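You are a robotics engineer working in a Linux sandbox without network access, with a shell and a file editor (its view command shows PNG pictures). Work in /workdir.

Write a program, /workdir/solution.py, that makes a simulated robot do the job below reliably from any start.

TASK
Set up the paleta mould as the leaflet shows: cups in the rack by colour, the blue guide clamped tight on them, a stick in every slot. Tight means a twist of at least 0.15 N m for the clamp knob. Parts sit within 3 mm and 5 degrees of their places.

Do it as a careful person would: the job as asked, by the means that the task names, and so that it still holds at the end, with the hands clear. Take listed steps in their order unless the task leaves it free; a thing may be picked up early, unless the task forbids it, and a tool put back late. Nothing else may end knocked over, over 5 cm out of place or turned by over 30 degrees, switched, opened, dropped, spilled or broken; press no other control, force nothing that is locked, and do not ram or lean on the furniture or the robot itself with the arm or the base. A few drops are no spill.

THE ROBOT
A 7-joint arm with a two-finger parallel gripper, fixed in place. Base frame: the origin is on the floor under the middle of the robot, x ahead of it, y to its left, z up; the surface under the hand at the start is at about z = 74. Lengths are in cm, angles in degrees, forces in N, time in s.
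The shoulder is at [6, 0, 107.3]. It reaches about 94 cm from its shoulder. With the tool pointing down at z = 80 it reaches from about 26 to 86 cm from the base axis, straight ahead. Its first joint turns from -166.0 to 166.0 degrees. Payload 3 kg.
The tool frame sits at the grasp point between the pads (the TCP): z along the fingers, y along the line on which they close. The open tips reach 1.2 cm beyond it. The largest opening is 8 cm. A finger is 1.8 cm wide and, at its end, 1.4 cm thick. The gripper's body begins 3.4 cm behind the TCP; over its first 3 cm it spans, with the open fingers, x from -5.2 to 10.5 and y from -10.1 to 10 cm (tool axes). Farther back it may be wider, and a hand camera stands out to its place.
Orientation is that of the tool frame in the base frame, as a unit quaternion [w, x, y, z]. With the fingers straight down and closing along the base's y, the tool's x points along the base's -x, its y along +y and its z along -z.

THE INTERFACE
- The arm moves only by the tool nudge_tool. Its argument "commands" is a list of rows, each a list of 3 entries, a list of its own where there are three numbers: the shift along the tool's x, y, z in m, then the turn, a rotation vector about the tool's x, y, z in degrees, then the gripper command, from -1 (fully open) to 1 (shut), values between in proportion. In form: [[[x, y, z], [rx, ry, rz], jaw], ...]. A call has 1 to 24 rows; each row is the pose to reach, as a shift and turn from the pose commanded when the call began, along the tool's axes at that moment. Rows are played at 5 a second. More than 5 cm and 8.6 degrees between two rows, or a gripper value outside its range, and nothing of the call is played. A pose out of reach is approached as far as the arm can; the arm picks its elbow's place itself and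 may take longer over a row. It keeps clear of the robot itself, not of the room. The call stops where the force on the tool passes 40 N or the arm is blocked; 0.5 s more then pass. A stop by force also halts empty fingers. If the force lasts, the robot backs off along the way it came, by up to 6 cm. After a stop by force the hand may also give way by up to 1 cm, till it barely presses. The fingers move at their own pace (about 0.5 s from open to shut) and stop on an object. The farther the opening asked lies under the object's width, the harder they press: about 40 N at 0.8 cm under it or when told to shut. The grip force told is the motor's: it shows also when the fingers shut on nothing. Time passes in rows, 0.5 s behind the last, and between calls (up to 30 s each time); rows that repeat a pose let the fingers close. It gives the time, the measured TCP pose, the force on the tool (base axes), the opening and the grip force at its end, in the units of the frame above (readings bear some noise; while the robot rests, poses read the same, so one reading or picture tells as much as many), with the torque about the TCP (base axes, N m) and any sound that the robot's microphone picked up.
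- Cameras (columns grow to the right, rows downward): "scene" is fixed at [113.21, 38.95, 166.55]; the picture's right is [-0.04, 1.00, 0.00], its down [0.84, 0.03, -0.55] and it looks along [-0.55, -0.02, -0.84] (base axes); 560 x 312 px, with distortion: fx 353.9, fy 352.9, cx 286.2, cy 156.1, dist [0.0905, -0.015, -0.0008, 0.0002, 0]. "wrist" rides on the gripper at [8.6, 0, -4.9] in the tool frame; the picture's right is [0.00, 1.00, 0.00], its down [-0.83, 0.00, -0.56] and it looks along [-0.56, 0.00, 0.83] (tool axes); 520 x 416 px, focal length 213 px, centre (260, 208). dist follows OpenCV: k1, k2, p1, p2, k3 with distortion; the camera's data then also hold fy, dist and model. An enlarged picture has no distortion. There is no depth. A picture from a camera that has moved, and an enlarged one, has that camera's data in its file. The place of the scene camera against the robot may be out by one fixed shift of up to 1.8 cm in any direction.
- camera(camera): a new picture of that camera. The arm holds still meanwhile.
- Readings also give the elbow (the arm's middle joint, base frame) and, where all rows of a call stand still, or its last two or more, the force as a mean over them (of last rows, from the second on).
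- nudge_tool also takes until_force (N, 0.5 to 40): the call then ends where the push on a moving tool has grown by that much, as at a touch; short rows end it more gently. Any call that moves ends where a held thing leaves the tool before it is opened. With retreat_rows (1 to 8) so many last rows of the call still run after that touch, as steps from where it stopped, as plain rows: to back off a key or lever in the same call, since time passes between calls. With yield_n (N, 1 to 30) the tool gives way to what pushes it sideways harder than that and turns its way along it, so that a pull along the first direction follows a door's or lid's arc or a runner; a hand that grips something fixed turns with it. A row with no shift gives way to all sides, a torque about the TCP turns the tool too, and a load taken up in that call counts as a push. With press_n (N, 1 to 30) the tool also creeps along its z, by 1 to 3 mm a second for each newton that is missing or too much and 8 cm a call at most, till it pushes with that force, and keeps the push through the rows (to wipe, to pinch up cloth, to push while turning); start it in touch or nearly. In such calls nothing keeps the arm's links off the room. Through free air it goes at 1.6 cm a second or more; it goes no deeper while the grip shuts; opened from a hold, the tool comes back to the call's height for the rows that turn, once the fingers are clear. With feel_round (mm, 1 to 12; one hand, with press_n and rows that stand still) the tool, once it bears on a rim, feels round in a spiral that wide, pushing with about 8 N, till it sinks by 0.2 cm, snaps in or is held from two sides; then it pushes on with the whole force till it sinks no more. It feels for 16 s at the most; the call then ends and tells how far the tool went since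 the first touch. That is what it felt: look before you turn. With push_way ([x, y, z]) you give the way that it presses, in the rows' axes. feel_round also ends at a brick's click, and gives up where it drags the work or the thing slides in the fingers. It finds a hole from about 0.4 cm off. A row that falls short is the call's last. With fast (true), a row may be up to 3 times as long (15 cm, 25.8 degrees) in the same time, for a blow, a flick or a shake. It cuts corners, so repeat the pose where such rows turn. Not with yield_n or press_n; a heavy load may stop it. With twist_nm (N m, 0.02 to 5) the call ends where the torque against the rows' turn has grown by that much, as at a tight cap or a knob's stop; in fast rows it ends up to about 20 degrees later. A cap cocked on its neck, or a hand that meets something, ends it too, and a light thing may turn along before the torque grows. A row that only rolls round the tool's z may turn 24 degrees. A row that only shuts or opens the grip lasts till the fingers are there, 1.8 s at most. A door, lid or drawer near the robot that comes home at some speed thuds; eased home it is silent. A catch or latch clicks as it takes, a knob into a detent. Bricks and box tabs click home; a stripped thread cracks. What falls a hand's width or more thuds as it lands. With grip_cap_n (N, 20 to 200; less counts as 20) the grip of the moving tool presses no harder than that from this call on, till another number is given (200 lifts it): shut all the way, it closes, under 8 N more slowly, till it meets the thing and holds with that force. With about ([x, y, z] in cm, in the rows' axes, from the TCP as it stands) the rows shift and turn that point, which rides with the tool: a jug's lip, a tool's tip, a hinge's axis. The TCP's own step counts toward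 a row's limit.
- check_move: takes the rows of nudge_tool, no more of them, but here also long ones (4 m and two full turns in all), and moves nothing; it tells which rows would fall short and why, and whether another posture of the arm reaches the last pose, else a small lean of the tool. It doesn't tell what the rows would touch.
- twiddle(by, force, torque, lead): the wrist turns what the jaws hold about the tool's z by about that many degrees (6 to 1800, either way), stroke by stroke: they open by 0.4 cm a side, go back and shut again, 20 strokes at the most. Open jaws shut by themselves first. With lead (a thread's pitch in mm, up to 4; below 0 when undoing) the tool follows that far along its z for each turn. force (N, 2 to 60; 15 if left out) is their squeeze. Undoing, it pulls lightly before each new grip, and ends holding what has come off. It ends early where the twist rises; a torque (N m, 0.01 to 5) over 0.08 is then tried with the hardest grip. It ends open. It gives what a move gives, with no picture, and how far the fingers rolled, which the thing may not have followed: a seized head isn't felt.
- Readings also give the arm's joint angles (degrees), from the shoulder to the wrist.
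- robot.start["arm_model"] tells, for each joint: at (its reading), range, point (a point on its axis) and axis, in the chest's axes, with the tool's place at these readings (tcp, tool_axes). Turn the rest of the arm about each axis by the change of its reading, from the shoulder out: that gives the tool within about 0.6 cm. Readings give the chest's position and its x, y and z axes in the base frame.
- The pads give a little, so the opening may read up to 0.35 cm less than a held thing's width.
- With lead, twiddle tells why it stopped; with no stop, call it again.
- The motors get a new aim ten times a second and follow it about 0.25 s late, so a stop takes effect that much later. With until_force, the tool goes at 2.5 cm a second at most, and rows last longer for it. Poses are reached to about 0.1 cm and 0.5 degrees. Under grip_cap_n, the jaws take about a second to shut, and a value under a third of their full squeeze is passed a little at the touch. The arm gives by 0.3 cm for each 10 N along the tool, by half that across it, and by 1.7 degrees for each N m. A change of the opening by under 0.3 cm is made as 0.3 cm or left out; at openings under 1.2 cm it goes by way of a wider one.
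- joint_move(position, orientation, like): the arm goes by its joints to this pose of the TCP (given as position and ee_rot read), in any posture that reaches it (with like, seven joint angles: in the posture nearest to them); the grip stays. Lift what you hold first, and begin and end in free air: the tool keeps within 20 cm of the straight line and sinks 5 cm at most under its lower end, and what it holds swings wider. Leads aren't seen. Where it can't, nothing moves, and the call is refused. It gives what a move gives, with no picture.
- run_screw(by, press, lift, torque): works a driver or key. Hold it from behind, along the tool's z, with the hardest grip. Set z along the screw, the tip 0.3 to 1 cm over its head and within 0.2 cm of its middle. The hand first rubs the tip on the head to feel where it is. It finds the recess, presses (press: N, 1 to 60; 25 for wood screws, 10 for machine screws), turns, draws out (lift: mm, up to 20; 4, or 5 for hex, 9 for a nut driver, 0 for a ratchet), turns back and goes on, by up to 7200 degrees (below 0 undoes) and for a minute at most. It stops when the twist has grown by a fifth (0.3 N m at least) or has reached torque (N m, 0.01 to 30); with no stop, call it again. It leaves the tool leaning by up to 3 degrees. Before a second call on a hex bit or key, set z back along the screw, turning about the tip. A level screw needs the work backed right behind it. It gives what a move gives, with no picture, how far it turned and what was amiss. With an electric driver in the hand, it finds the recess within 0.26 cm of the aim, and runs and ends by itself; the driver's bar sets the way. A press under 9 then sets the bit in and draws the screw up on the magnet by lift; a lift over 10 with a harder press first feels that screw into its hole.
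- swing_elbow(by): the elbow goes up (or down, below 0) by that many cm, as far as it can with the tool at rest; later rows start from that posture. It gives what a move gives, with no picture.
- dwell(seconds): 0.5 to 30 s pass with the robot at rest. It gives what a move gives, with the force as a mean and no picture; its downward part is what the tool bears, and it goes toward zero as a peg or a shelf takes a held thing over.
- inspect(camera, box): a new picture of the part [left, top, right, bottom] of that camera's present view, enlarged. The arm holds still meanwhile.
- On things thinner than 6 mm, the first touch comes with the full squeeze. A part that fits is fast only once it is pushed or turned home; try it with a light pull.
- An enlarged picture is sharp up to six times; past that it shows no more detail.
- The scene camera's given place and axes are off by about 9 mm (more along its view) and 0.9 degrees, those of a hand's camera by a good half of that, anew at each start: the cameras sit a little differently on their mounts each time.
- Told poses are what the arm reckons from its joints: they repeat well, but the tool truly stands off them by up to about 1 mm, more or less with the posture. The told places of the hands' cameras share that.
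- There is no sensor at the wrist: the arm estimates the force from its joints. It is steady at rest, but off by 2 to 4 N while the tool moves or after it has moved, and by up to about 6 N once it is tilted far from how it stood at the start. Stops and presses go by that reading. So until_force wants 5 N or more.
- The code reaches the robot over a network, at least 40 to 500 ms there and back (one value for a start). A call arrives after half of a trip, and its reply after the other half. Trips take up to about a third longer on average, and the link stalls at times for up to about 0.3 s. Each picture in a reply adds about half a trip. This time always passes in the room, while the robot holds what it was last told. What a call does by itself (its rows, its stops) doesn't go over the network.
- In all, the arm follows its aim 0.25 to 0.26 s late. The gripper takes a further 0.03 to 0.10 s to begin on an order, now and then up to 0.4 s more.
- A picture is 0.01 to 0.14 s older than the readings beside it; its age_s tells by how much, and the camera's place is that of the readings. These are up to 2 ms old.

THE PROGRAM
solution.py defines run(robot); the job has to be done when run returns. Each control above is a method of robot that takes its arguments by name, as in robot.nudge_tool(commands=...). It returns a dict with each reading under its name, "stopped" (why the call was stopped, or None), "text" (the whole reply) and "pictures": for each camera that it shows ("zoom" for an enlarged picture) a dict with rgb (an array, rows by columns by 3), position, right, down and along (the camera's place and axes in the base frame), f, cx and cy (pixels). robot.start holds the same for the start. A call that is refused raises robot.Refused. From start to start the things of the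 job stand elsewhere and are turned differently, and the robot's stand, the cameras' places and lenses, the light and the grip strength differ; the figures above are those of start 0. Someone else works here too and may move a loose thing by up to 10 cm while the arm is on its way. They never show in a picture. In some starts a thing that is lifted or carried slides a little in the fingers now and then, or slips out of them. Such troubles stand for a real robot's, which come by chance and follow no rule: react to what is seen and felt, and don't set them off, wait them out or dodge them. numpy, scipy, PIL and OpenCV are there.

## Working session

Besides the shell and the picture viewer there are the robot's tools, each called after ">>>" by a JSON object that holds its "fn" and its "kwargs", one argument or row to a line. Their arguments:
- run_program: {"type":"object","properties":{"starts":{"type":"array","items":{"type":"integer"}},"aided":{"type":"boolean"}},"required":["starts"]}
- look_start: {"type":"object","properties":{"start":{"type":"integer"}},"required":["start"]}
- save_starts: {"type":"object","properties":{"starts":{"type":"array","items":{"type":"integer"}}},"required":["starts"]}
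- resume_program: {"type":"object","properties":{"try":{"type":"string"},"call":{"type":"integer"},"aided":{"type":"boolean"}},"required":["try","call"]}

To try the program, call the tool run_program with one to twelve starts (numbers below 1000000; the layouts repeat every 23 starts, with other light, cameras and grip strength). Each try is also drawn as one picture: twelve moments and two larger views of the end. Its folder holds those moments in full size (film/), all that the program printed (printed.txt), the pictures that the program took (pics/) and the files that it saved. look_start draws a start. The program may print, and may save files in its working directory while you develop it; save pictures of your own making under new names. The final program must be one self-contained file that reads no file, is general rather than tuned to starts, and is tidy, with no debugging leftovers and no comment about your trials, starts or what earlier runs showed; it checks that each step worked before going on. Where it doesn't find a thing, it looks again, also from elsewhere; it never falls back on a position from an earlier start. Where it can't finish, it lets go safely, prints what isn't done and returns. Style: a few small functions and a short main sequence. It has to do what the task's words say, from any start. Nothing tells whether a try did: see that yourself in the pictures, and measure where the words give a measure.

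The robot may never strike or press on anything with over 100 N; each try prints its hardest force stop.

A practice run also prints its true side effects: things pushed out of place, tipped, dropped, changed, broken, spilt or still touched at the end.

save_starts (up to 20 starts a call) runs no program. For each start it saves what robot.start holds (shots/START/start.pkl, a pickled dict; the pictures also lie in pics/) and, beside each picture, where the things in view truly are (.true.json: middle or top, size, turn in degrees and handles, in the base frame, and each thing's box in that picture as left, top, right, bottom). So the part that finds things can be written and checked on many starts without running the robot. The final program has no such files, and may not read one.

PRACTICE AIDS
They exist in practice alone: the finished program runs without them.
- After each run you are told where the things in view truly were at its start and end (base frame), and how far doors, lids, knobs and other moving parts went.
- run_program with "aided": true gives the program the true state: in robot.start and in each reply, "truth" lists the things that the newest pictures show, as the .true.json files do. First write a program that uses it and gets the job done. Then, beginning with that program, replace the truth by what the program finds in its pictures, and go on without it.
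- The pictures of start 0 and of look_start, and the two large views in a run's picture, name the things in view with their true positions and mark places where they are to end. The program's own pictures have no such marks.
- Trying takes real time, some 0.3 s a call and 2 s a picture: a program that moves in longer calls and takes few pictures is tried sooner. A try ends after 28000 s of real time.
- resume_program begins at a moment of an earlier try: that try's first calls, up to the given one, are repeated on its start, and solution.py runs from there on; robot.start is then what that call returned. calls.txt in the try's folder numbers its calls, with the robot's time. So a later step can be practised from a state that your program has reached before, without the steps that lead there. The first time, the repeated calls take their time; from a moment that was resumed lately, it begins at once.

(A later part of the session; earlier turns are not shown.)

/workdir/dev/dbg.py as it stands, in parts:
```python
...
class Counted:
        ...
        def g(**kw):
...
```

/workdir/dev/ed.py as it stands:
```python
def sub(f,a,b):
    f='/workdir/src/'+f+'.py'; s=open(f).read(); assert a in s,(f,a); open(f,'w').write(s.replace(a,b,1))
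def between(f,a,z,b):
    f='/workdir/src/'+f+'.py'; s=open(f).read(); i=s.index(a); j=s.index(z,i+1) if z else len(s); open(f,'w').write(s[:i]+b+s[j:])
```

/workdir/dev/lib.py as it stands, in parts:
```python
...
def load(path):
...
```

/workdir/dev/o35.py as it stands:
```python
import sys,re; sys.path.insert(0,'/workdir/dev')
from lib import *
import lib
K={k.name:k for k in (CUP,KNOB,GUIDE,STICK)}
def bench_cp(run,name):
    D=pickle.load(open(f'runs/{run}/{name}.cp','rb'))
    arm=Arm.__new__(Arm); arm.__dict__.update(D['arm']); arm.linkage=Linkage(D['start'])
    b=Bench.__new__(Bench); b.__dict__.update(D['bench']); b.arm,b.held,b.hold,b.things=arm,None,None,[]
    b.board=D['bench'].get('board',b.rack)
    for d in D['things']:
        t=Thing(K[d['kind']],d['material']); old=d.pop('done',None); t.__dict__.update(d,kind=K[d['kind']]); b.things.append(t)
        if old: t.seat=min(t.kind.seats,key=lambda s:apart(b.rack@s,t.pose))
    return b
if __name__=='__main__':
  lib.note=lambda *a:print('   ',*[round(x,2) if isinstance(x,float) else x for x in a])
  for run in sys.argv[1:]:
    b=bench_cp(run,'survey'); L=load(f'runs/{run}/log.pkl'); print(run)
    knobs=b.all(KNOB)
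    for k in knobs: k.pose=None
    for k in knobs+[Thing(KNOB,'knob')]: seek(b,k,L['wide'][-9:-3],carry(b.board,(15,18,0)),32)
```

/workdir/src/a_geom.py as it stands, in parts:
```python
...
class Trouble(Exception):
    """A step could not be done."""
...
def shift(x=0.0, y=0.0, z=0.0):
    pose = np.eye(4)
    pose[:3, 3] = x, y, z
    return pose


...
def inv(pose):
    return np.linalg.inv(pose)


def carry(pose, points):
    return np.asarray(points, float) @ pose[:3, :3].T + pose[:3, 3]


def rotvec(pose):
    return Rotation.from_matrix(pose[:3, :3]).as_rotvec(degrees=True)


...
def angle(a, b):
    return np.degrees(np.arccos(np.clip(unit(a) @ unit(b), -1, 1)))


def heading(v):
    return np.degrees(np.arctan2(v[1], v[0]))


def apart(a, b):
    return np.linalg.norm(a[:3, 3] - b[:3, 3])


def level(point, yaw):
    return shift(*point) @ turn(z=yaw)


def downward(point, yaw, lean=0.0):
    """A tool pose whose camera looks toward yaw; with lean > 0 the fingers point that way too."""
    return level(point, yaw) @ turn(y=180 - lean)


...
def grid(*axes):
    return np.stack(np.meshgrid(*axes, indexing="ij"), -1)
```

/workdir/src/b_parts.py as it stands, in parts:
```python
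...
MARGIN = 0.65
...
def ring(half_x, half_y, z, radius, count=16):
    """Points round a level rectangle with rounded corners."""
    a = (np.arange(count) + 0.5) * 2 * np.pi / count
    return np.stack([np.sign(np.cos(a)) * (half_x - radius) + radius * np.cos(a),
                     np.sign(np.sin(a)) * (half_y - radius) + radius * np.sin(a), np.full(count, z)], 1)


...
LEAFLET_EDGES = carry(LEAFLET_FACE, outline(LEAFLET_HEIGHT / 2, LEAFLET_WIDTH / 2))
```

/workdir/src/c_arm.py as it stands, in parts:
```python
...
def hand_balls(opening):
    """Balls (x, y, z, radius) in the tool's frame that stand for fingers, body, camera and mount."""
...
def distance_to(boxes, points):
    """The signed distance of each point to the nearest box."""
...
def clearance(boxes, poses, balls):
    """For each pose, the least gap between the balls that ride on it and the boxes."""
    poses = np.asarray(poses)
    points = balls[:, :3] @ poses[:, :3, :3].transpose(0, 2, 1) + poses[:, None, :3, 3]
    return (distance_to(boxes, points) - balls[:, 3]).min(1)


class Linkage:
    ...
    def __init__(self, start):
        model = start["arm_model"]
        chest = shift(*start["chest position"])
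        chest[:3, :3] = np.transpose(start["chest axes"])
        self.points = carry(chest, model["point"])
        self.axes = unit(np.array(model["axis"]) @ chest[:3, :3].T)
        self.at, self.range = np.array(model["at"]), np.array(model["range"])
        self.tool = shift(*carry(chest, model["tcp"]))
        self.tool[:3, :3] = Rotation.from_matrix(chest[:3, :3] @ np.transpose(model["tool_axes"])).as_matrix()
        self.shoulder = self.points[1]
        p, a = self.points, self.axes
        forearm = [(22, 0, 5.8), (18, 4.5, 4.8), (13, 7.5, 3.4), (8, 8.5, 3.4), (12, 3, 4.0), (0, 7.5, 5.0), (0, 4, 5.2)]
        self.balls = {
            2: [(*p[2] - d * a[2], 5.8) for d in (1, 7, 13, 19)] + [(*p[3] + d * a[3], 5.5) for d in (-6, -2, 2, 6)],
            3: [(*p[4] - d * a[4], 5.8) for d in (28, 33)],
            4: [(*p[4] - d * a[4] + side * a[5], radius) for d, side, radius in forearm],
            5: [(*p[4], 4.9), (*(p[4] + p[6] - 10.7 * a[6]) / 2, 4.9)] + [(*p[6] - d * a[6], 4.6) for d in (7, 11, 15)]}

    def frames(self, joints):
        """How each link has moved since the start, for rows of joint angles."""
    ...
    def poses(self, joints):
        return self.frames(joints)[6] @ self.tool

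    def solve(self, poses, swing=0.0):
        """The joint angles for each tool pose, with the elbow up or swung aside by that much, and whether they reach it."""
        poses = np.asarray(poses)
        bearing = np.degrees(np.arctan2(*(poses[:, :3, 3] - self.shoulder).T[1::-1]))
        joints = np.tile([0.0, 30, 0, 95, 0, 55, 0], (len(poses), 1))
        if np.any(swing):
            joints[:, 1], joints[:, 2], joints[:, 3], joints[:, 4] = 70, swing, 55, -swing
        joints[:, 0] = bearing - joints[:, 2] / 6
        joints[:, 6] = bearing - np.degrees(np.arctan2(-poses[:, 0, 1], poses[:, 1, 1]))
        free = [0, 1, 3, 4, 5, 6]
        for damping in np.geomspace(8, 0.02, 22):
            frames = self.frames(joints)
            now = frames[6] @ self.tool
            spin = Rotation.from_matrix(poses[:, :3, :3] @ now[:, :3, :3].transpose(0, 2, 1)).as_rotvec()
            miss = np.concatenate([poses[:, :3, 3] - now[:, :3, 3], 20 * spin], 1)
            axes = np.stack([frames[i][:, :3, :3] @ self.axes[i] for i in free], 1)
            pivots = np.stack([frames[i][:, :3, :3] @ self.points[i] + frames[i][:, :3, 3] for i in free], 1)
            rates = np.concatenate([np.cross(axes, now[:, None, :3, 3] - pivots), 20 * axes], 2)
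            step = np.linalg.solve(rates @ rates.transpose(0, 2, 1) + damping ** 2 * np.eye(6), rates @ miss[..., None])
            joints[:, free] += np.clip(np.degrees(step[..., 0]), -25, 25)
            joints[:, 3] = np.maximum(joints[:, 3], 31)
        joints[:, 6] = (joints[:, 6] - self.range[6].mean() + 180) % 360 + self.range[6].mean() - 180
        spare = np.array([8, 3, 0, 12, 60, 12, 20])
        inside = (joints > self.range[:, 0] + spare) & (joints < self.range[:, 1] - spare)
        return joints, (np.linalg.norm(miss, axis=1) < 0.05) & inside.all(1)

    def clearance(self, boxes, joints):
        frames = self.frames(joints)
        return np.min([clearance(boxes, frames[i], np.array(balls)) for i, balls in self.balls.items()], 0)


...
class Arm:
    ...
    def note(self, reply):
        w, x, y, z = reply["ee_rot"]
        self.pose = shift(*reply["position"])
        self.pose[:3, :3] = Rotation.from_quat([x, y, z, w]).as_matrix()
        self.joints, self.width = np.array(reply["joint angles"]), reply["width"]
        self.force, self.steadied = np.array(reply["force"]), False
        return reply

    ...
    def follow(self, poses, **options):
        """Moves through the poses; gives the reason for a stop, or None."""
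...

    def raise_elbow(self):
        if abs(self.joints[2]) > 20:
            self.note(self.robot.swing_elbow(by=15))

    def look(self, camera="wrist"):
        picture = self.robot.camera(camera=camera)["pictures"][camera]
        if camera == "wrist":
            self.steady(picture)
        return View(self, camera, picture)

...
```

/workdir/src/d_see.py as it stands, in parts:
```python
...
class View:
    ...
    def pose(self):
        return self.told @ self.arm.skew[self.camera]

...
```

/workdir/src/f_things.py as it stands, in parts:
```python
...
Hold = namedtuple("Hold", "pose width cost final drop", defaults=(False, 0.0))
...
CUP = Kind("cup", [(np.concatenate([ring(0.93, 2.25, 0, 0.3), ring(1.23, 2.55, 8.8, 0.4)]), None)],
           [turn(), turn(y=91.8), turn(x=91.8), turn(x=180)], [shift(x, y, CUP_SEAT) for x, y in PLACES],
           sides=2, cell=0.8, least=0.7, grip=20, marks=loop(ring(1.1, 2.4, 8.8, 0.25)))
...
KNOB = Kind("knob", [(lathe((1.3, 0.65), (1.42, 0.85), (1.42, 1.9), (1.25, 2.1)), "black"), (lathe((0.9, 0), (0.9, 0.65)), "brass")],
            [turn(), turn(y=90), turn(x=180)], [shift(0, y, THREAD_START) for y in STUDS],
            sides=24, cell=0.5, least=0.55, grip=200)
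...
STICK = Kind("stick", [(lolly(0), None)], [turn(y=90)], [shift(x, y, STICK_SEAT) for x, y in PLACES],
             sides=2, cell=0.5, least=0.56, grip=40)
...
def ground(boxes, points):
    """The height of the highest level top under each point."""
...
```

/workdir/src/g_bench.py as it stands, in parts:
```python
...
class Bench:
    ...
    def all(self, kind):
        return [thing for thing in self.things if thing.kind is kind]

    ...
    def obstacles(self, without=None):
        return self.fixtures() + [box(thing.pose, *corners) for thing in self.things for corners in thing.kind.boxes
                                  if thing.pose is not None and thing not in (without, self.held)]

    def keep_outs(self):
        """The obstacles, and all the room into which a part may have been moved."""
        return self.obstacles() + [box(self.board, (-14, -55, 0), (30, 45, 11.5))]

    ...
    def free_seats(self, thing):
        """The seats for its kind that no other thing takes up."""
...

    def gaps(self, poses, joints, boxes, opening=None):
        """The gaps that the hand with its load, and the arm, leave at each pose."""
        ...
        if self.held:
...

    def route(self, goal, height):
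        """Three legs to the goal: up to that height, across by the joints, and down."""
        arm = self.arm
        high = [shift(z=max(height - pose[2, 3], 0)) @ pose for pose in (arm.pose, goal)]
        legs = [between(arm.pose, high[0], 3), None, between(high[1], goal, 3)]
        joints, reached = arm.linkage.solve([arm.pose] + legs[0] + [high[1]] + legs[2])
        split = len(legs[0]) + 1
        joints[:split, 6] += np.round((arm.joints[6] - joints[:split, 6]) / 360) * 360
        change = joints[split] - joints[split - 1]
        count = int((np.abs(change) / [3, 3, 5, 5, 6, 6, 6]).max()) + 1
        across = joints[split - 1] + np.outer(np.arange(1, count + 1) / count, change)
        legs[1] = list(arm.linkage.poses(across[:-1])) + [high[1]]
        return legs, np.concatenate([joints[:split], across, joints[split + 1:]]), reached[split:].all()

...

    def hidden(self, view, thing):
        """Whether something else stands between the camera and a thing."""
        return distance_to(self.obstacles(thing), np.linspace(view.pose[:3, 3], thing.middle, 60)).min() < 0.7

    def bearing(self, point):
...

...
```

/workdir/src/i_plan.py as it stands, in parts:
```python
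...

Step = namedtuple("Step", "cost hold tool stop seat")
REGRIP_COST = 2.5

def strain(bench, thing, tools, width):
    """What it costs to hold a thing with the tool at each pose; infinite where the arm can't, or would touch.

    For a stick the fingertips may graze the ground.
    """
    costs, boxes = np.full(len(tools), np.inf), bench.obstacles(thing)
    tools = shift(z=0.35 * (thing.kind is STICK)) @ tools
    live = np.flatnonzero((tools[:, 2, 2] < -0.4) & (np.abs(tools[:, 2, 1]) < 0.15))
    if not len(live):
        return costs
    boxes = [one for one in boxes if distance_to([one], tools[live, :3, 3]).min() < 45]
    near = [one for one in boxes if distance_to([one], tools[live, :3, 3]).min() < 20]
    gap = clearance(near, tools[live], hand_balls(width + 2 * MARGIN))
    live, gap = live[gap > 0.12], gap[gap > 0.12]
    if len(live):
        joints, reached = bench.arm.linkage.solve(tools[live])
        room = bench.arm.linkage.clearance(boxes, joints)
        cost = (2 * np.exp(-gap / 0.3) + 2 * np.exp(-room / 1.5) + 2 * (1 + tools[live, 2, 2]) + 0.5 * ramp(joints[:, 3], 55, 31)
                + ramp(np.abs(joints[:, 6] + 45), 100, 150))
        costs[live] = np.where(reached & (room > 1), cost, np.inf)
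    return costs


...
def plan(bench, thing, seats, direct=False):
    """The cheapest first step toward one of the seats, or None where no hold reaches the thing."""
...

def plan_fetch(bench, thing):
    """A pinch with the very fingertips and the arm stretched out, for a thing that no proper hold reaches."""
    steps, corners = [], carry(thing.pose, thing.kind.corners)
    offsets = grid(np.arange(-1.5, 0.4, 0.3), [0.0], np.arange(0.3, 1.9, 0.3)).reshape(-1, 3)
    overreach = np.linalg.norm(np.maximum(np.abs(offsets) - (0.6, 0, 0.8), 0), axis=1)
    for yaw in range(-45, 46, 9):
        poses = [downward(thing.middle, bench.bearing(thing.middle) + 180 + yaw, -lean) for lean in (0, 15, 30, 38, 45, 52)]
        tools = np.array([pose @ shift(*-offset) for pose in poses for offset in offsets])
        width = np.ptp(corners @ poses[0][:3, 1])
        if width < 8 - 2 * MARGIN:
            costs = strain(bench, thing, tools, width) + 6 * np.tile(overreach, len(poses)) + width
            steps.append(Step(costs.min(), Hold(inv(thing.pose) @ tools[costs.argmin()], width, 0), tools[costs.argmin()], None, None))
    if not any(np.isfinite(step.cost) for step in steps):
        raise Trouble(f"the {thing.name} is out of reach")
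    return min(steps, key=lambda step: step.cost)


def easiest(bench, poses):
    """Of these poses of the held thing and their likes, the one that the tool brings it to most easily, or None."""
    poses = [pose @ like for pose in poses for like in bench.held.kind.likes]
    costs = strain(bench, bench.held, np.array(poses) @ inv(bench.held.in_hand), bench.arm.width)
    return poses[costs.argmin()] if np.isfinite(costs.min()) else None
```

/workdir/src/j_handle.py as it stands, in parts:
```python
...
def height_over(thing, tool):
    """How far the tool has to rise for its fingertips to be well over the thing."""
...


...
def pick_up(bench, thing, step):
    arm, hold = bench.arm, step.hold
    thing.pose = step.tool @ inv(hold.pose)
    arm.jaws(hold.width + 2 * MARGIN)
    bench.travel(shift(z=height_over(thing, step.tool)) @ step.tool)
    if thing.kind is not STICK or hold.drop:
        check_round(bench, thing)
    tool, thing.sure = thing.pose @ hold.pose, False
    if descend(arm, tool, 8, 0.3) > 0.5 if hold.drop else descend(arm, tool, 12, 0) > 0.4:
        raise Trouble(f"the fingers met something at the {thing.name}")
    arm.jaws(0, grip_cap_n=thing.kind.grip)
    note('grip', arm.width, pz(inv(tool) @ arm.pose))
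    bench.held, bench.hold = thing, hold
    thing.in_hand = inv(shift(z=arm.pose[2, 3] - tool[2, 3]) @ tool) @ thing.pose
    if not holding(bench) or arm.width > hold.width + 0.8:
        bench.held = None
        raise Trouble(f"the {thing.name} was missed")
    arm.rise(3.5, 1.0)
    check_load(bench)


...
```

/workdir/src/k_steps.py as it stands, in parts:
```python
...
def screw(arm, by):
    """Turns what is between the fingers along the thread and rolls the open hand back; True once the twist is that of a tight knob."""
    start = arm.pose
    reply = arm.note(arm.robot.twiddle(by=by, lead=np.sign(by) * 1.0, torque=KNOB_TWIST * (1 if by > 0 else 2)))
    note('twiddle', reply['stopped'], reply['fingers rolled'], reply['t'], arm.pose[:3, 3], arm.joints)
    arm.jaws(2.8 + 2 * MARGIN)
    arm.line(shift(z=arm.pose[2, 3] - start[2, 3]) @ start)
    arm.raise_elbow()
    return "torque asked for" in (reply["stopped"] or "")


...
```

```bash
cd /workdir && cut -c1-230 runs/030_start1/out.txt | tail -22; cat dev/o38.py; python3 - <<'E'
import json,glob
f=sorted(glob.glob('shots/8/pics/*scene*.true.json'))[0]
d=json.load(open(f)); 
for t in (d if isinstance(d,list) else d.get('things',d)): print({k:v for k,v in t.items() if k!='box'})
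E
```

```text
[3] jm 8.9 [  45.82   48.85   40.     87.99  -66.81   20.31 -137.71] -> [  46.1   48.6   39.5   88.   -65.9   20.  -138.5] [ 0.    0.07 -0.01  0.13 -0.07 -0.11] None
[3] [ True]
[4] jm 11.2 [  80.01   39.22    0.     94.12   -0.03    6.66 -179.97] -> [  77.1   39.3    2.8   94.    -5.6    6.8 -176.3] [ 0.06 -0.01 -0.05  0.22 -0.   -0.08] None
[4] [False]
[5] jm 12.8 [ 132.71   78.35  -80.     87.24  105.03   48.87 -224.79] -> [  93.2   40.6  -13.3   92.3   29.4    9.4 -201.3] [ 0.02  0.01  0.03 -0.01 -0.35 -0.01] None
[5] [False]
[6] jm 16.0 [125.67  60.45 -60.    86.7   86.23  32.7  133.44] -> [  43.5   50.5   43.6   87.6  -70.4   22.4 -136.3] [ 0.02 -0.    0.    0.02 -0.08  0.19] None
[7] 82 93 [  47.    56.2   41.3   81.2  -71.5   22.  -137.4] [-0.05  0.01  0.02] [ True] [  47.1    56.16   41.3    81.16  -71.07   22.1  -137.63]
[8] 84 90 [  50.2   62.3   40.    73.8  -71.3   22.3 -139.7] [ 0.01  0.03 -0.06] [ True] [  50.37   62.42   40.     73.68  -70.92   22.34 -139.93]
[9] 86 88 [  53.2   68.6   40.4   65.3  -69.3   23.8 -144.4] [ 0.01 -0.05  0.01] [ True] [  53.18   68.55   40.4    65.38  -69.6    23.72 -143.99]
[10] 88 88 [  56.    73.4   42.1   56.6  -66.4   26.7 -150.2] [-0.04  0.04  0.02] [ True] [  55.99   73.3    42.1    56.68  -66.57   26.6  -149.83]
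[11] 90 88 [  60.4   79.4   44.4   44.4  -62.7   30.5 -157.6] [ 0.01 -0.05 -0.  ] [ True] [  60.43   79.45   44.4    44.38  -62.91   30.4  -157.35]
[12] 91 88 [  64.9   84.4   46.    33.4  -59.7   33.6 -163.4] [-0.01  0.   -0.01] [ True] [  65.01   84.47   46.     33.14  -59.45   33.55 -163.75]
[13] 91.5 88 [  77.6   82.5    7.7   27.3   -9.8   30.2 -177.3] [ 0.01  0.05 -0.11] [False] [  77.68   82.32    7.7    31.     -9.89   30.41 -177.37]
[14]   ! nudge_tool t=27.1 None {'out of reach, approached as far as the arm can': 'row 1 (row 1: the arm is stretched; short by 0.7 cm and 0.0 degrees)'} [21.92, 90.04, 88.09] [77.7, 82.5, 7.7, 27.2, -9.8, 30.3, -177.3] 7.99
[14] 92 88 [  77.7   82.5    7.7   27.2   -9.8   30.3 -177.3] [-0.38  0.04 -0.44] [False] [  76.89   75.79    7.7    39.68   -9.51   24.95 -177.46]
[15]   ! nudge_tool t=27.9 None {'out of reach, approached as far as the arm can': 'row 1 (row 1: the arm is stretched; short by 0.5 cm and 0.0 degrees)'} [21.92, 90.04, 88.11] [77.9, 83.4, 7.4, 25.5, -9.2, 31.1, -177.6] 7.99
[15] 92.5 88 [  77.9   83.4    7.4   25.5   -9.2   31.1 -177.6] [-0.75  0.04 -0.77] [False] [  77.01   79.33    7.4    32.77  -12.01   28.11 -174.76]
[16] 80 96 [  61.5   41.8   18.9   91.4  -40.5   10.5 -151.1] [-0.05 -0.03 -0.  ] [ True] [  61.64   41.74   18.9    91.29  -40.18   10.81 -151.44]
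[18] jm 36.1 [ 112.61   86.31  -70.     55.73   96.2    39.51 -212.48] -> [ 100.2   70.2  -33.4   57.6   55.6   23.1 -207.1] [-0.02 -0.03  0.04 -0.07 -0.06 -0.01] None
[19] jm 37.0 [ 112.25   87.4   -70.     54.94   96.92   39.01 -212.43] -> [ 101.3   72.4  -36.2   56.4   60.    23.9 -208.3] [-0.   -0.05  0.01 -0.   -0.15  0.01] None
[19] END cpu 0.77 MB 100
import sys; sys.path.insert(0,'/workdir/dev')
from o35 import *
for run,J in (('029_start8',[41.8,73.2,4.7,45.3,3.5,47.7,-29.5]),('029_start13',[47.4,74.1,22.6,51.7,-0.8,35.8,-49.6])):
    b=bench_cp(run,'guide'); lk=b.arm.linkage; F=lk.frames(np.array([J])); boxes=b.obstacles()
    print(run,'leaflet',pz(inv(b.board)@b.leaflet),'shoulder',carry(inv(b.board),lk.shoulder),'corner',carry(inv(b.board)@b.leaflet,LEAFLET_EDGES[:,0]).round(1).tolist())
    for i,balls in lk.balls.items():
        balls=np.array(balls); P=carry(F[i][0],balls[:,:3]); d=np.array([distance_to([x],P)-balls[:,3] for x in boxes]); k=np.unravel_index(d.argmin(),d.shape)
        print('  link',i,'gap',d.min().round(2),'box',k[0],'ball',k[1],carry(inv(b.board),P[k[1]]))
    print('  elbow',carry(inv(b.board)@F[2][0],lk.points[3]))
{'name': 'red paleta cup', 'centre': [68.1, 27.4, 79.6], 'size': [5.1, 2.5, 8.8], 'yaw': 138.0, 'tilt': 0, 'foot_top_z': [75.2, 84.0]}
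{'name': 'paleta stick', 'centre': [35.2, 67.1, 80.9], 'size': [1.0, 0.2, 11.4], 'yaw': 135.0, 'tilt': 2, 'foot_top_z': [75.2, 86.6]}
{'name': 'red paleta cup', 'centre': [79.1, 33.1, 79.6], 'size': [5.1, 2.5, 8.8], 'yaw': -165.0, 'tilt': 0, 'foot_top_z': [75.2, 84.0]}
{'name': 'paleta stick', 'centre': [31.0, 62.8, 80.9], 'size': [1.0, 0.2, 11.4], 'yaw': 135.0, 'tilt': 2, 'foot_top_z': [75.2, 86.6]}
{'name': 'yellow paleta cup', 'centre': [62.6, 29.8, 79.6], 'size': [5.1, 2.5, 8.8], 'yaw': -127.0, 'tilt': 0, 'foot_top_z': [75.2, 84.0]}
{'name': 'paleta stick', 'centre': [32.3, 70.0, 80.9], 'size': [1.0, 0.2, 11.4], 'yaw': 135.0, 'tilt': 2, 'foot_top_z': [75.2, 86.6]}
{'name': 'yellow paleta cup', 'centre': [73.6, 43.1, 79.6], 'size': [5.1, 2.5, 8.8], 'yaw': 84.0, 'tilt': 0, 'foot_top_z': [75.2, 84.0]}
{'name': 'paleta stick', 'centre': [28.0, 65.8, 80.9], 'size': [1.0, 0.2, 11.4], 'yaw': 135.0, 'tilt': 2, 'foot_top_z': [75.2, 86.6]}
{'name': 'green paleta cup', 'centre': [80.9, 40.7, 79.6], 'size': [5.1, 2.5, 8.8], 'yaw': -11.0, 'tilt': 0, 'foot_top_z': [75.2, 84.0]}
{'name': 'paleta stick', 'centre': [29.3, 73.0, 80.9], 'size': [1.0, 0.2, 11.4], 'yaw': 135.0, 'tilt': 2, 'foot_top_z': [75.2, 86.6]}
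{'name': 'green paleta cup', 'centre': [66.0, 19.8, 79.6], 'size': [5.1, 2.5, 8.8], 'yaw': -178.0, 'tilt': 0, 'foot_top_z': [75.2, 84.0]}
{'name': 'paleta stick', 'centre': [25.1, 68.8, 80.9], 'size': [1.0, 0.2, 11.4], 'yaw': 135.0, 'tilt': 2, 'foot_top_z': [75.2, 86.6]}
{'name': 'purple paleta cup', 'centre': [70.5, 33.4, 79.6], 'size': [5.1, 2.5, 8.8], 'yaw': 74.0, 'tilt': 0, 'foot_top_z': [75.2, 84.0]}
{'name': 'paleta stick', 'centre': [26.3, 76.0, 80.9], 'size': [1.0, 0.2, 11.4], 'yaw': 135.0, 'tilt': 2, 'foot_top_z': [75.2, 86.6]}
{'name': 'purple paleta cup', 'centre': [76.4, 20.8, 79.6], 'size': [5.1, 2.5, 8.8], 'yaw': 79.0, 'tilt': 0, 'foot_top_z': [75.2, 84.0]}
{'name': 'paleta stick', 'centre': [22.1, 71.7, 80.9], 'size': [1.0, 0.2, 11.4], 'yaw': 135.0, 'tilt': 2, 'foot_top_z': [75.2, 86.6]}
```

```bash
cd /workdir && cat dev/ed.py; grep -h twiddle runs/029_start9/out.txt | cut -c1-200 | sed 's/.*\] \[/[/' | head -12; python3 - <<'E'
import sys; sys.path.insert(0,'dev')
from o35 import *
b=bench_cp('029_start8','guide'); lk=b.arm.linkage
print(lk.range.tolist()); print(lk.at); print(lk.points.round(1).tolist())
for run,cp in (('029_start8','guide'),('029_start13','guide'),('029_start21','guide'),('029_start0','survey'),('028_start20','guide'),('021_start2','guide')):
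    b=bench_cp(run,cp); S=b.arm.linkage.shoulder
    top=carry(b.leaflet,LEAFLET_EDGES[:,0]); top=top[top[:,2]>90]
    print(run,'shoulder',carry(inv(b.board),S)[:2].round(1),'leaflet top (bearing,r)',[(round(b.bearing(c),1),round(np.linalg.norm((c-S)[:2]),1)) for c in top],top[0,2].round(1))
    for t in b.things:
        if t.pose is not None and not t.done and np.linalg.norm((t.middle-S)[:2])>77 and t.kind is not STICK: print('    ',t.name,'bearing',round(b.bearing(t.middle),1),'r',np.linalg.norm((t.middle-S)[:2]).round(1),'board',carry(inv(b.board),t.middle).round(1),'axis z',t.pose[2,2].round(2),'axis rel',round((heading(t.pose[:3,2])-b.bearing(t.middle)+180)%360-180))
E
```

```text
def sub(f,a,b):
    f='/workdir/src/'+f+'.py'; s=open(f).read(); assert a in s,(f,a); open(f,'w').write(s.replace(a,b,1))
def between(f,a,z,b):
    f='/workdir/src/'+f+'.py'; s=open(f).read(); i=s.index(a); j=s.index(z,i+1) if z else len(s); open(f,'w').write(s[:i]+b+s[j:])
[ 62.3  26.9   3.9 112.   -1.9  41.2   1.7]
[ 62.4  27.    4.1 111.8  -3.8  41.4   2.8]
[ 62.   27.    4.4 111.9  -2.4  41.6   2.1]
[ 62.1  27.4   4.3 111.2  -3.2  42.7   2.5]
[ 63.4  27.1   3.  111.9  -2.   41.4  13.2]
[ 38.7  21.8   0.2 120.4   0.6  38.6   0.1]
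[ 38.8  21.8   0.1 120.7   0.7  37.8   0. ]
[ 36.6  21.8   2.2 120.9  -0.1  37.3  -0.2]
[ 38.   22.1   1.  120.5  -0.7  38.2   1. ]
[ 39.7  21.9  -0.8 120.9   0.4  37.2  13. ]
[[-164.0, 164.0], [-99.0, 99.0], [-164.0, 164.0], [6.0, 174.0], [-164.0, 164.0], [-33.0, 179.0], [-209.0, 119.0]]
[  0.87 -27.6    0.33 152.26   0.29  55.49   1.25]
[[6.0, 0.0, 107.3], [6.0, 0.0, 107.3], [-8.6, -0.2, 135.3], [-1.3, -0.0, 139.1], [34.9, 0.6, 124.1], [34.9, 0.6, 124.1], [43.7, 0.8, 113.4]]
029_start8 shoulder [-62.7  -3.2] leaflet top (bearing,r) [(np.float64(51.2), np.float64(33.4)), (np.float64(-2.6), np.float64(51.9))] 100.5
     knob bearing 45.3 r 84.0 board [21.3 -2.7  1. ] axis z 1.0 axis rel -45
     knob bearing 45.2 r 85.0 board [22.4 -3.   0.2] axis z 0.0 axis rel 146
029_start13 shoulder [-62.8  -3.1] leaflet top (bearing,r) [(np.float64(45.3), np.float64(32.8)), (np.float64(-6.1), np.float64(53.8))] 100.5
     knob bearing 55.7 r 84.8 board [20.5 12.8  1. ] axis z 1.0 axis rel -56
     knob bearing 61.6 r 85.0 board [18.5 21.4  1. ] axis z 1.0 axis rel -62
029_start21 shoulder [-57.7  -3.1] leaflet top (bearing,r) [(np.float64(29.0), np.float64(30.8)), (np.float64(-15.3), np.float64(58.1))] 100.5
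     knob bearing 76.6 r 79.7 board [10.2 38.7  1. ] axis z 1.0 axis rel -77
     knob bearing 77.4 r 80.9 board [10.6 40.2  0.2] axis z 0.0 axis rel -150
029_start0 shoulder [-57.8  -3.2] leaflet top (bearing,r) [(np.float64(35.4), np.float64(27.5)), (np.float64(-12.1), np.float64(55.4))] 100.5
     red cup bearing 12.9 r 84.3 board [ 13.7 -47.9   0.1] axis z -0.03 axis rel -61
     yellow cup bearing 33.5 r 81.0 board [ 21.6 -19.3   4.3] axis z 1.0 axis rel -34
     green cup bearing 25.8 r 78.2 board [ 16.  -28.9   4.3] axis z 1.0 axis rel -26
     knob bearing 70.0 r 83.8 board [18.1 32.3  1. ] axis z 1.0 axis rel -70
     knob bearing 52.3 r 82.3 board [23.9  7.4  0.1] axis z 0.0 axis rel 8
028_start20 shoulder [-57.8   6.9] leaflet top (bearing,r) [(np.float64(18.0), np.float64(31.2)), (np.float64(-19.3), np.float64(62.4))] 100.5
     knob bearing 70.3 r 80.9 board [15.3 41.4 -0.2] axis z 1.0 axis rel -70
     knob bearing 58.1 r 85.9 board [25.9 26.3 -0.2] axis z -1.0 axis rel -146
021_start2 shoulder [-57.8   2. ] leaflet top (bearing,r) [(np.float64(27.7), np.float64(27.9)), (np.float64(-16.5), np.float64(57.2))] 100.4
     knob bearing 59.6 r 78.3 board [18.  21.5  1. ] axis z 1.0 axis rel -60
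     knob bearing 67.0 r 88.3 board [24.2 34.8  0.2] axis z 0.0 axis rel -35
```

```bash
cd /workdir && python3 - <<'E'
import sys; sys.path.insert(0,'dev')
from ed import *
between('c_arm','        self.balls = {','            4: [', '''        elbow = np.array([p[3] + side * a[3] for side in (-5.6, 0, 5.6)])
        rims = [p[3] + side * a[3] + x * a[2] + y * np.cross(a[2], a[3]) for side in (-8.5, 8.5) for x, y, _ in ring(3.3, 3.3, 0, 3.3, 10)]
        self.balls = {
            2: [(*p[2] - d * a[2], 5.8) for d in (1, 7, 13, 19)] + [(*rim, 2.3) for rim in rims]
            + [(*ball + share * (p[2] - 13 * a[2] - ball), 5.5) for ball in elbow for share in (0, 0.25, 0.5)],
            3: [(*ball + share * (p[4] - 26 * a[4] - ball), 5.5) for ball in elbow for share in (0.25, 0.5, 1)],
''')
sub('c_arm','''        spare = np.array([8, 3, 0, 12, 60, 12, 20])''','''        spare = np.array([8, 3, 0, 12, 40, 12, 12])''')
between('c_arm','    def raise_elbow','    def look','''    def pose_elbow(self, swing):
        """Brings the elbow to that swing, with the tool in free air."""
        (joints,), (reached,) = self.linkage.solve([self.pose], swing)
        if reached and abs(self.joints[2] - swing) > 6:
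            x, y, z, w = Rotation.from_matrix(self.pose[:3, :3]).as_quat()
            self.note(self.robot.joint_move(position=self.pose[:3, 3].tolist(), orientation=[w, x, y, z], like=joints.tolist()))

''')
sub('k_steps','    arm.raise_elbow()\n','')
E
dev/mk t7; python3 dev/o38.py | grep -E "link|start" | cut -c1-90
```

```text
029_start8 leaflet [-13.63 -19.93  -1.2    0.     0.     2.46] shoulder [-62.66  -3.19  32
  link 2 gap 1.86 box 10 ball 11 [-29.35 -12.59  29.55]
  link 3 gap 2.76 box 10 ball 0 [-26.47  -8.66  33.37]
  link 4 gap 7.8 box 14 ball 6 [ 7.9  -0.72 22.89]
  link 5 gap 7.77 box 14 ball 0 [ 7.66 -4.68 22.36]
029_start13 leaflet [-14.51 -23.48  -1.2    0.     0.     1.46] shoulder [-62.82  -3.09  3
  link 2 gap -0.17 box 10 ball 10 [-30.51  -5.33  27.4 ]
  link 3 gap 1.88 box 10 ball 0 [-26.22  -1.76  31.84]
  link 4 gap 5.05 box 8 ball 6 [ 3.87 16.33 20.96]
  link 5 gap 4.24 box 8 ball 0 [ 4.49 12.64 19.52]
```

```bash
cd /workdir && grep -nE "force on the tool|passed 40|blocked|[0-9][0-9] N" runs/029_start8/out.txt | grep -v "as was asked" | head -3 | cut -c1-330; grep -B3 -m1 "a move was stopped" runs/029_start8/out.txt | cut -c1-250; python3 - <<'E'
import pickle
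L=pickle.load(open('/workdir/runs/029_start8/log.pkl','rb'))
for j in L['joints']:
    if abs(j[4][1]-73.2)<0.15 and abs(j[4][0]-41.8)<0.15:
        i=L['joints'].index(j)
        for k in L['joints'][i-2:i+2]: print(k)
        break
E
```

```text
159:[458]   ! nudge_tool t=610.2 stopped in row 17: the arm was blocked (upper arm on something outside); the commanded pos {'hardest press of base, trunk or arm so far': '42 N'} [65.27, 59.38, 79.71] [41.8, 73.2, 4.7, 45.3, 3.5, 47.7, -29.5] 4.1
162:[459]   ! nudge_tool t=611.3 None {'hardest press of base, trunk or arm so far': '42 N'} [65.24, 59.39, 83.71] [41.6, 67.8, 4.8, 49.4, 3.4, 49.0, -29.2] 4.1
163:[460]   ! nudge_tool t=612.6 None {'hardest press of base, trunk or arm so far': '42 N'} [65.28, 59.39, 89.65] [41.3, 62.0, 5.0, 51.0, 3.1, 53.1, -28.5] 4.1
(454, 'nudge_tool', 604.2, [64.66, 59.2, 81.42], [41.7, 68.7, 4.8, 50.8, 3.6, 47.1, -30.8], [29.7, 22.1, 111.1], 4.1)
(457, 'nudge_tool', 605.4, [65.16, 59.48, 81.22], [42.4, 71.5, 3.9, 45.8, 3.4, 49.3, -28.4], [29.72, 22.41, 109.5], 4.1)
(458, 'nudge_tool', 610.2, [65.27, 59.38, 79.71], [41.8, 73.2, 4.7, 45.3, 3.5, 47.7, -29.5], [29.9, 22.3, 108.6], 4.1)
(459, 'nudge_tool', 611.3, [65.24, 59.39, 83.71], [41.6, 67.8, 4.8, 49.4, 3.4, 49.0, -29.2], [29.69, 22.01, 111.61], 4.1)
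```

```bash
cd /workdir && grep -E "^ *45[78]\b" runs/029_start8/calls.txt | cut -c1-600; sed -n 155,161p runs/029_start8/out.txt | cut -c1-200; python3 - <<'E'
import json,glob
for s in (8,13):
  for f in glob.glob(f'/workdir/shots/{s}/pics/*.true.json'):
    d=json.load(open(f))
    for t in (d if isinstance(d,list) else d.get('things',d)):
        if 'leaf' in t['name'] or 'stand' in t['name']: print(s,{k:v for k,v in t.items() if k!='box'})
import pickle
for r in ('029_start8','029_start13'):
  L=pickle.load(open(f'/workdir/runs/{r}/log.pkl','rb')); seen={}
  for n,T in L['truths']:
    for t in T:
        if 'cup' not in t['name'] and 'stick' not in t['name']: seen.setdefault((t['name'],tuple(round(x) for x in t.get('centre',t.get('top',[0])))),{k:v for k,v in t.items() if k!='box'})
  for v in list(seen.values())[:7]: print(r,v)
E
```

```text
457 605.4 s nudge_tool
458 610.2 s nudge_tool
[439] CHECKPOINT guide
[451] seek knob 7 0.71 [  22.25   -1.87    1.39  112.42   26.68 -112.42]
[451] plan knob 8.45 [  22.25   -1.87    1.39  112.42   26.68 -112.42] hold [   0.97    0.      1.66   -0.   -105.     -0.  ] 2.8 stop [   0.78   -6.3    11.51  102.98   39.24 -102.98]
[456] hover knob 0.8 [ 0.01 -0.34 -0.3  -1.65 -0.   -0.  ]
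[458]   ! nudge_tool t=610.2 stopped in row 17: the arm was blocked (upper arm on something outside); the commanded pos {'hardest press of base, trunk or arm so far': '42 N'} [65.27, 59.38, 79.71] [41
[458] lower True [-0.58 -0.19 -2.07  0.05 -0.62 -0.36] [-0.9  1.1  0.1]
[458] TROUBLE the fingers met something at the knob [ 21.27  -2.91   4.51 -36.21 160.63   4.76] 4.1
```

```bash
cd /workdir && python3 - <<'E'
import sys; sys.path.insert(0,'dev')
from ed import *
between('c_arm','    def pose_elbow','    def look','''    def pose_elbow(self, swing):
        """Brings the elbow to that swing in small steps, with the tool at rest in free air."""
        pose, change = self.pose, swing - self.joints[2]
        if abs(change) > 4:
            x, y, z, w = Rotation.from_matrix(pose[:3, :3]).as_quat()
            swings = np.linspace(self.joints[2], swing, int(abs(change) / 20) + 2)[1:]
            joints, reached = self.linkage.solve([pose] * len(swings), swings)
            for like in joints[reached]:
                self.note(self.robot.joint_move(position=pose[:3, 3].tolist(), orientation=[w, x, y, z], like=like.tolist()))

''')
sub('c_arm','''        if np.any(swing):
            joints[:, 1], joints[:, 2], joints[:, 3], joints[:, 4] = 70, swing, 55, -swing
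''','''        joints[:, 2], joints[:, 4] = swing, -swing
''')
between('g_bench','    def route','    def hidden','''    def route(self, goal, swing, height):
        """Three legs to the goal (up to that height, across by the joints, down), the joint angles on each and whether they reach."""
        arm, linkage = self.arm, self.arm.linkage
        start, end = [shift(z=max(height - pose[2, 3], 0)) @ pose for pose in (arm.pose, goal)]
        up, down = [arm.pose] + between(arm.pose, start, 3), [end] + between(end, goal, 3)
        joints, reached = linkage.solve(up + [start, end] + down, np.repeat([arm.joints[2], 0, swing], [len(up), 2, len(down)]))
        first, last = joints[len(up):len(up) + 2]
        first[6] += np.round((arm.joints[6] - first[6]) / 360) * 360
        across = np.linspace(first, last, int((np.abs(last - first) / [3, 3, 5, 5, 6, 6, 6]).max()) + 2)
        legs = up, [start] + list(linkage.poses(across)[1:-1]) + [end], down
        return legs, (joints[:len(up)], across, joints[-len(down):]), reached[len(up) + 1:].all()

    def travel(self, goal, swing=0.0):
        """Goes to a pose in free air by the lowest clear way, and arrives with the elbow at that swing."""
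        arm, boxes, best = self.arm, self.keep_outs(), (-99, None)
        for height in min(arm.pose[2, 3], goal[2, 3]) + np.array([0, 2, 4, 6, 9, 12, 16, 21, 27, 34, 42]):
            legs, joints, reached = self.route(goal, swing, height)
            up, across, down = [np.array(self.gaps(*leg, boxes)).T - (1.5, 4.5) for leg in zip(legs, joints)]
            spare = min((up - np.minimum(up[0] - 0.1, 0)).min(), across.min(), (down - np.minimum(down[-1] - 0.1, 0)).min())
            if reached and spare > best[0]:
                best = spare, legs
            if best[0] >= 0:
                break
        if best[0] < -1:
            raise Trouble("no clear way for the arm")
        for leg, elbow in zip(best[1], (None, 0.0, swing)):
            if elbow is not None:
                arm.pose_elbow(elbow)
            if apart(arm.pose, leg[-1]) > 0.25 or np.linalg.norm(rotvec(inv(arm.pose) @ leg[-1])) > 0.5:
                stop = arm.follow([pose for a, b in zip([arm.pose] + leg[1:], leg[1:]) for pose in between(a, b, 4.6, 8)])
                if stop:
                    raise Trouble(f"a move was stopped: {stop}")

''')
sub('i_plan','Step = namedtuple("Step", "cost hold tool stop seat")','Step = namedtuple("Step", "cost hold tool stop seat swing", defaults=(None, None, 0.0))')
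sub('i_plan','def strain(bench, thing, tools, width):','def strain(bench, thing, tools, width, swing=0.0):')
sub('i_plan','linkage.solve(tools[live])','linkage.solve(tools[live], swing)')
sub('i_plan','reached & (room > 1)','reached & (room > 1.5)')
between('i_plan','def plan_fetch','def easiest','''def pinches(thing, yaw):
    """Points between two sides of a thing that face fingers closing level, across that yaw; with the width there and its doubt."""
    frame = level(thing.middle, yaw)
    faces = thing.kind.faces @ inv(thing.pose) @ frame
    points = grid(np.arange(-4.5, 1, 0.2), [0.0], np.arange(-4.5, 4.5, 0.3)).reshape(-1, 3)
    points = points[carry(frame, points)[:, 2] > carry(thing.pose, thing.kind.corners)[:, 2].min() + 0.8]
    sides, slant = [], 0
    for facing in (faces[faces[:, 1] > 0], faces[faces[:, 1] <= 0] * (1, -1, 1, 1)):
        depths = -(points @ facing[:, :3].T + facing[:, 3]) / np.maximum(facing[:, 1], 1e-6)
        sides.append(depths.min(1))
        slant = np.maximum(slant, np.degrees(np.arccos(facing[depths.argmin(1), 1])))
    points[:, 1], widths = (sides[0] - sides[1]) / 2, sides[0] + sides[1]
    good = (slant < 27) & (widths > 1.5) & (widths < 8 - 2 * MARGIN)
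    return carry(frame, points[good]), widths[good], slant[good] / 15


def plan_fetch(bench, thing):
    """A pinch with the very fingertips and the arm stretched out, for a thing that no proper hold reaches."""
    steps = []
    for yaw in bench.bearing(thing.middle) + np.arange(-50, 51, 10):
        points, widths, doubts = pinches(thing, yaw)
        if not len(points):
            continue
        bites = [(x, 0, z) for x, z in ((0, 0.4), (0.3, 0.6), (0.55, 0.85))]
        stances = np.array([downward((0, 0, 0), yaw + 180, -lean) @ shift(*-np.array(bite)) for lean in range(10, 51, 5) for bite in bites])
        tools = (np.array([shift(*point) for point in points])[:, None] @ stances).reshape(-1, 4, 4)
        doubts = (doubts[:, None] + np.tile([0, 0.5, 1.2], len(stances) // 3)).ravel()
        for swing in (0, -20, -40, -60, 20, 40, 60):
            costs = strain(bench, thing, tools, widths.max(), swing) + doubts + abs(swing) / 40
            tool = tools[costs.argmin()]
            steps.append(Step(costs.min(), Hold(inv(thing.pose) @ tool, widths.max(), 0), tool, swing=swing))
    if not any(np.isfinite(step.cost) for step in steps):
        raise Trouble(f"the {thing.name} is out of reach")
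    return min(steps, key=lambda step: step.cost)


''')
sub('j_handle','bench.travel(shift(z=height_over(thing, step.tool)) @ step.tool)','bench.travel(shift(z=height_over(thing, step.tool)) @ step.tool, step.swing)')
E
dev/mk t7; cat > dev/o39.py <<'E'
import sys,time; sys.path.insert(0,'/workdir/dev')
from o35 import *
CASES=[('029_start8','guide',(60.0,70.6),'side'),('029_start8','guide',(65.3,60.9),'side'),('029_start13','guide',(46.3,74.8),'up'),('029_start21','guide',(23.6,76.0),'up'),('029_start21','guide',(43.1,78.3),'side'),
       ('028_start20','guide',(51.4,73.0),'down'),('021_start2','guide',(40.5,81.3),'side'),('029_start0','survey',None,'red cup')]
def case(i,axis=0):
    run,cp,xy,how=CASES[i]; b=bench_cp(run,cp); S=b.arm.linkage.shoulder
    if xy is None:
        t=max([t for t in b.things if t.name==how],key=lambda t:np.linalg.norm(t.middle-S))
        for c in b.all(CUP):
            if c is not t: c.pose=None
    else:
        t=b.all(KNOB)[0]; b.all(KNOB)[1].pose=None; t.pose=None
        z=ground(b.obstacles(),np.array([*xy,0.]))
        t.pose=level((*xy,float(z)),b.bearing(np.array([*xy,0]))+axis)@KNOB.rests[('up','side','down').index(how)]
    return b,t
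def show(b,t,s):
    lk=b.arm.linkage; j,ok=lk.solve([s.tool],s.swing); bx=b.obstacles(t)
    return 'cost %.1f yaw %d lean %d swing %d mid-in-tool %s w %.1f gap %.2f room %.1f j3 %d j6 %d'%(s.cost,(heading(s.tool[:3,1])+90-b.bearing(t.middle)+180)%360-180,angle(s.tool[:3,2],-Z),s.swing,carry(inv(s.tool),t.middle).round(1),s.hold.width,clearance(bx,[s.tool],hand_balls(s.hold.width+2*MARGIN))[0],lk.clearance(bx,j)[0],j[0,3],j[0,6])
if __name__=='__main__':
  for i in map(int,sys.argv[1:]):
    for axis in ((0,30,60,90,135) if CASES[i][3]=='side' else (0,)):
        b,t=case(i,axis); t0=time.time(); p=plan(b,t,b.free_seats(t))
        try: s=plan_fetch(b,t); m=show(b,t,s)
        except Trouble as e: m=str(e)
        print(i,CASES[i][0][4:],axis,'r %.1f'%np.linalg.norm((t.middle-b.arm.linkage.shoulder)[:2]),'plan',p and round(p.cost,1),m,'%.0fs'%(time.time()-t0))
E
python3 dev/o39.py 0 1 2 3 4 5 6 7
```

```text
0 start8 0 r 88.9 plan None the knob is out of reach 5s
0 start8 30 r 88.9 plan None the knob is out of reach 7s
0 start8 60 r 88.9 plan None the knob is out of reach 9s
0 start8 90 r 88.9 plan None the knob is out of reach 8s
0 start8 135 r 88.9 plan None the knob is out of reach 9s
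1 start8 0 r 85.0 plan None the knob is out of reach 3s
1 start8 30 r 85.0 plan None the knob is out of reach 4s
1 start8 60 r 85.0 plan None the knob is out of reach 5s
1 start8 90 r 85.0 plan None the knob is out of reach 5s
1 start8 135 r 85.0 plan None the knob is out of reach 5s
2 start13 0 r 85.0 plan 2.2 cost 2.2 yaw -10 lean 19 swing 0 mid-in-tool [ 0.1 -0.   1.1] w 2.8 gap 0.70 room 1.7 j3 48 j6 -165 11s
3 start21 0 r 78.0 plan None the knob is out of reach 4s
4 start21 0 r 86.6 plan None the knob is out of reach 4s
4 start21 30 r 86.6 plan None the knob is out of reach 4s
4 start21 60 r 86.6 plan None the knob is out of reach 7s
4 start21 90 r 86.6 plan None cost 5.0 yaw 0 lean 19 swing -20 mid-in-tool [ 0.4 -0.   1.4] w 2.1 gap 0.12 room 1.8 j3 31 j6 -186 6s
4 start21 135 r 86.6 plan None the knob is out of reach 5s
5 start20 0 r 86.0 plan 9.9 cost 4.0 yaw 0 lean 19 swing -20 mid-in-tool [ 0.4 -0.   0.6] w 2.8 gap 0.19 room 1.8 j3 35 j6 -186 5s
6 start2 0 r 88.3 plan None the knob is out of reach 4s
6 start2 30 r 88.3 plan None the knob is out of reach 4s
6 start2 60 r 88.3 plan None the knob is out of reach 7s
6 start2 90 r 88.3 plan None the knob is out of reach 5s
6 start2 135 r 88.3 plan None the knob is out of reach 4s
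7 start0 0 r 84.3 plan None cost 1.5 yaw -50 lean 30 swing 0 mid-in-tool [2.9 0.7 2.8] w 4.9 gap 0.87 room 3.2 j3 53 j6 -98 5s/workdir/src/i_plan.py:90: RuntimeWarning: invalid value encountered in arccos
  slant = np.maximum(slant, np.degrees(np.arccos(facing[depths.argmin(1), 1])))
```

```bash
cd /workdir && cat > dev/o40.py <<'E'
import sys,time; sys.path.insert(0,'/workdir/dev')
from o39 import *
names=['table','board','sup','sup','rbase','rbody','blk+','blk-','stud','stud','leaflet','leafback','holder']
def who(boxes,P,balls):
    pts=carry(P,balls[:,:3]); d=np.array([distance_to([x],pts)-balls[:,3] for x in boxes]); k=np.unravel_index(d.argmin(),d.shape); return d.min(),(names[k[0]] if k[0]<13 else 'thing%d'%k[0]),k[1]
for a in sys.argv[1:]:
    i,axis=map(int,a.split(',')); b,t=case(i,axis); lk=b.arm.linkage; bx=b.obstacles(t); print('case',i,axis,'board',carry(inv(b.board),t.middle).round(1),'holder',carry(inv(b.holder),t.middle).round(1),'rack',carry(inv(b.rack),t.middle).round(1))
    for lean in (0,10,20,25,30,35,40,45):
        T=[];W=[]
        for yaw in b.bearing(t.middle)+np.arange(-80,81,10):
            pts,w,d=pinches(t,yaw)
            for p in pts: T.append(downward(p,yaw+180,-lean)@shift(-0.55,0,-0.85)); W.append(w.max())
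        T=np.array(T); W=np.array(W).round(1); gap=np.empty(len(T))
        for w in set(W): gap[W==w]=clearance(bx,T[W==w],hand_balls(w+1.3))
        live=gap>0.12
        if not live.any():
            k=gap.argmax(); g=who(bx,T[k],hand_balls(W[k]+1.3)); print('  lean',lean,'hand %.2f %s'%g[:2],hand_balls(4)[g[2]]); continue
        best=None
        for sw in (0,-20,-40,-60,20,40,60):
            j,ok=lk.solve(T[live],sw); room=np.where(ok,lk.clearance(bx,j),-99)
            if ok.any() and (best is None or room.max()>best[0]): best=room.max(),sw,j[room.argmax()],T[live][room.argmax()]
        if best is None:
            j,ok=lk.solve(T[live],0); m=np.linalg.norm(lk.poses(j)[:,:3,3]-T[live][:,:3,3],axis=1); print('  lean',lean,'short by %.1f'%m.min()); continue
        F=lk.frames(best[2][None]); g=min([who(bx,F[n][0],np.array(B))+(n,) for n,B in lk.balls.items()])
        print('  lean',lean,'room %.1f swing %d'%best[:2],g[1:],'yaw',round((heading(best[3][:3,1])+90-b.bearing(t.middle)+180)%360-180),'j3 %d j6 %d'%tuple(best[2][[3,6]]))
E
sed -i 's/np.arccos(facing\[depths.argmin(1), 1\])/np.arccos(np.minimum(facing[depths.argmin(1), 1], 1))/' src/i_plan.py; dev/mk t7; python3 dev/o40.py 0,0 1,90 3,0 4,0 6,0 2>&1 | sed 's/np.int64//'
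```

```text
case 0 0 board [25.4  8.5  0.2] holder [ 22.9 -21.3   0.2] rack [25.4  8.8  0.2]
  lean 0 short by 11.4
  lean 10 short by 5.9
  lean 20 short by 3.8
  lean 25 short by 1.5
  lean 30 short by 0.3
  lean 35 room -1.9 swing -40 ('thing13', (6), 4) yaw -10 j3 37 j6 -179
  lean 40 room -4.2 swing 20 ('leaflet', (24), 2) yaw 10 j3 39 j6 -191
  lean 45 room -4.6 swing 20 ('leaflet', (0), 3) yaw 10 j3 40 j6 -195
case 1 90 board [22.3 -2.1  0.2] holder [ 19.7 -31.9   0.2] rack [22.4 -1.8  0.2]
  lean 0 short by 4.5
  lean 10 short by 1.4
  lean 20 hand 0.10 board [-0.5  2.4  0.8  0.4]
  lean 25 hand 0.01 board [-0.5 -3.   0.8  0.4]
  lean 30 hand -0.07 board [-0.5 -3.   0.8  0.4]
  lean 35 hand -0.09 board [-0.5 -3.   0.8  0.4]
  lean 40 hand -0.07 board [-0.5 -2.4  0.2  0.4]
  lean 45 hand -0.16 board [-0.5 -3.   0.8  0.4]
case 3 0 board [ 8.5 38.2  1. ] holder [6.  8.4 1. ] rack [ 8.4 38.2  1. ]
  lean 0 room 4.1 swing 20 ('thing22', (2), 5) yaw -30 j3 55 j6 -141
  lean 10 hand -0.80 thing22 [ 0.   -2.53 -9.    2.6 ]
  lean 20 hand -1.50 holder [-0.5  3.   0.2  0.4]
  lean 25 hand -1.40 thing22 [ 0.    2.53 -6.3   2.6 ]
  lean 30 hand -1.19 holder [-0.5  2.4 -0.4  0.4]
  lean 35 hand -1.33 holder [-0.5  3.  -0.4  0.4]
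  lean 40 hand -1.56 thing21 [ 0.    5.07 -9.    2.6 ]
  lean 45 hand -1.69 holder [0.5 3.  0.2 0.4]
case 4 0 board [23.9 26.   0.2] holder [21.5 -3.7  0.2] rack [23.9 26.1  0.2]
  lean 0 short by 7.9
  lean 10 short by 3.7
  lean 20 short by 0.3
  lean 25 room 0.3 swing -60 ('thing16', (0), 5) yaw 0 j3 31 j6 -195
  lean 30 room -1.4 swing -20 ('thing16', (0), 5) yaw 0 j3 46 j6 -193
  lean 35 room -1.7 swing 60 ('thing15', (5), 4) yaw -10 j3 49 j6 -133
  lean 40 room -1.6 swing 20 ('thing13', (6), 4) yaw -10 j3 50 j6 -130
  lean 45 room -1.4 swing 0 ('thing15', (5), 4) yaw -20 j3 52 j6 -107
case 6 0 board [24.2 34.8  0.2] holder [21.7  5.3  0.2] rack [24.2 34.8  0.2]
  lean 0 short by 11.0
  lean 10 short by 6.0
  lean 20 short by 1.9
  lean 25 short by 1.0
  lean 30 room -1.9 swing -20 ('thing20', (6), 4) yaw -10 j3 38 j6 -171
  lean 35 room -2.8 swing -20 ('thing20', (6), 4) yaw -10 j3 44 j6 -171
  lean 40 room -2.6 swing -60 ('thing21', (6), 4) yaw -20 j3 44 j6 -169
  lean 45 room -3.0 swing -20 ('thing19', (5), 4) yaw -30 j3 38 j6 -115
```

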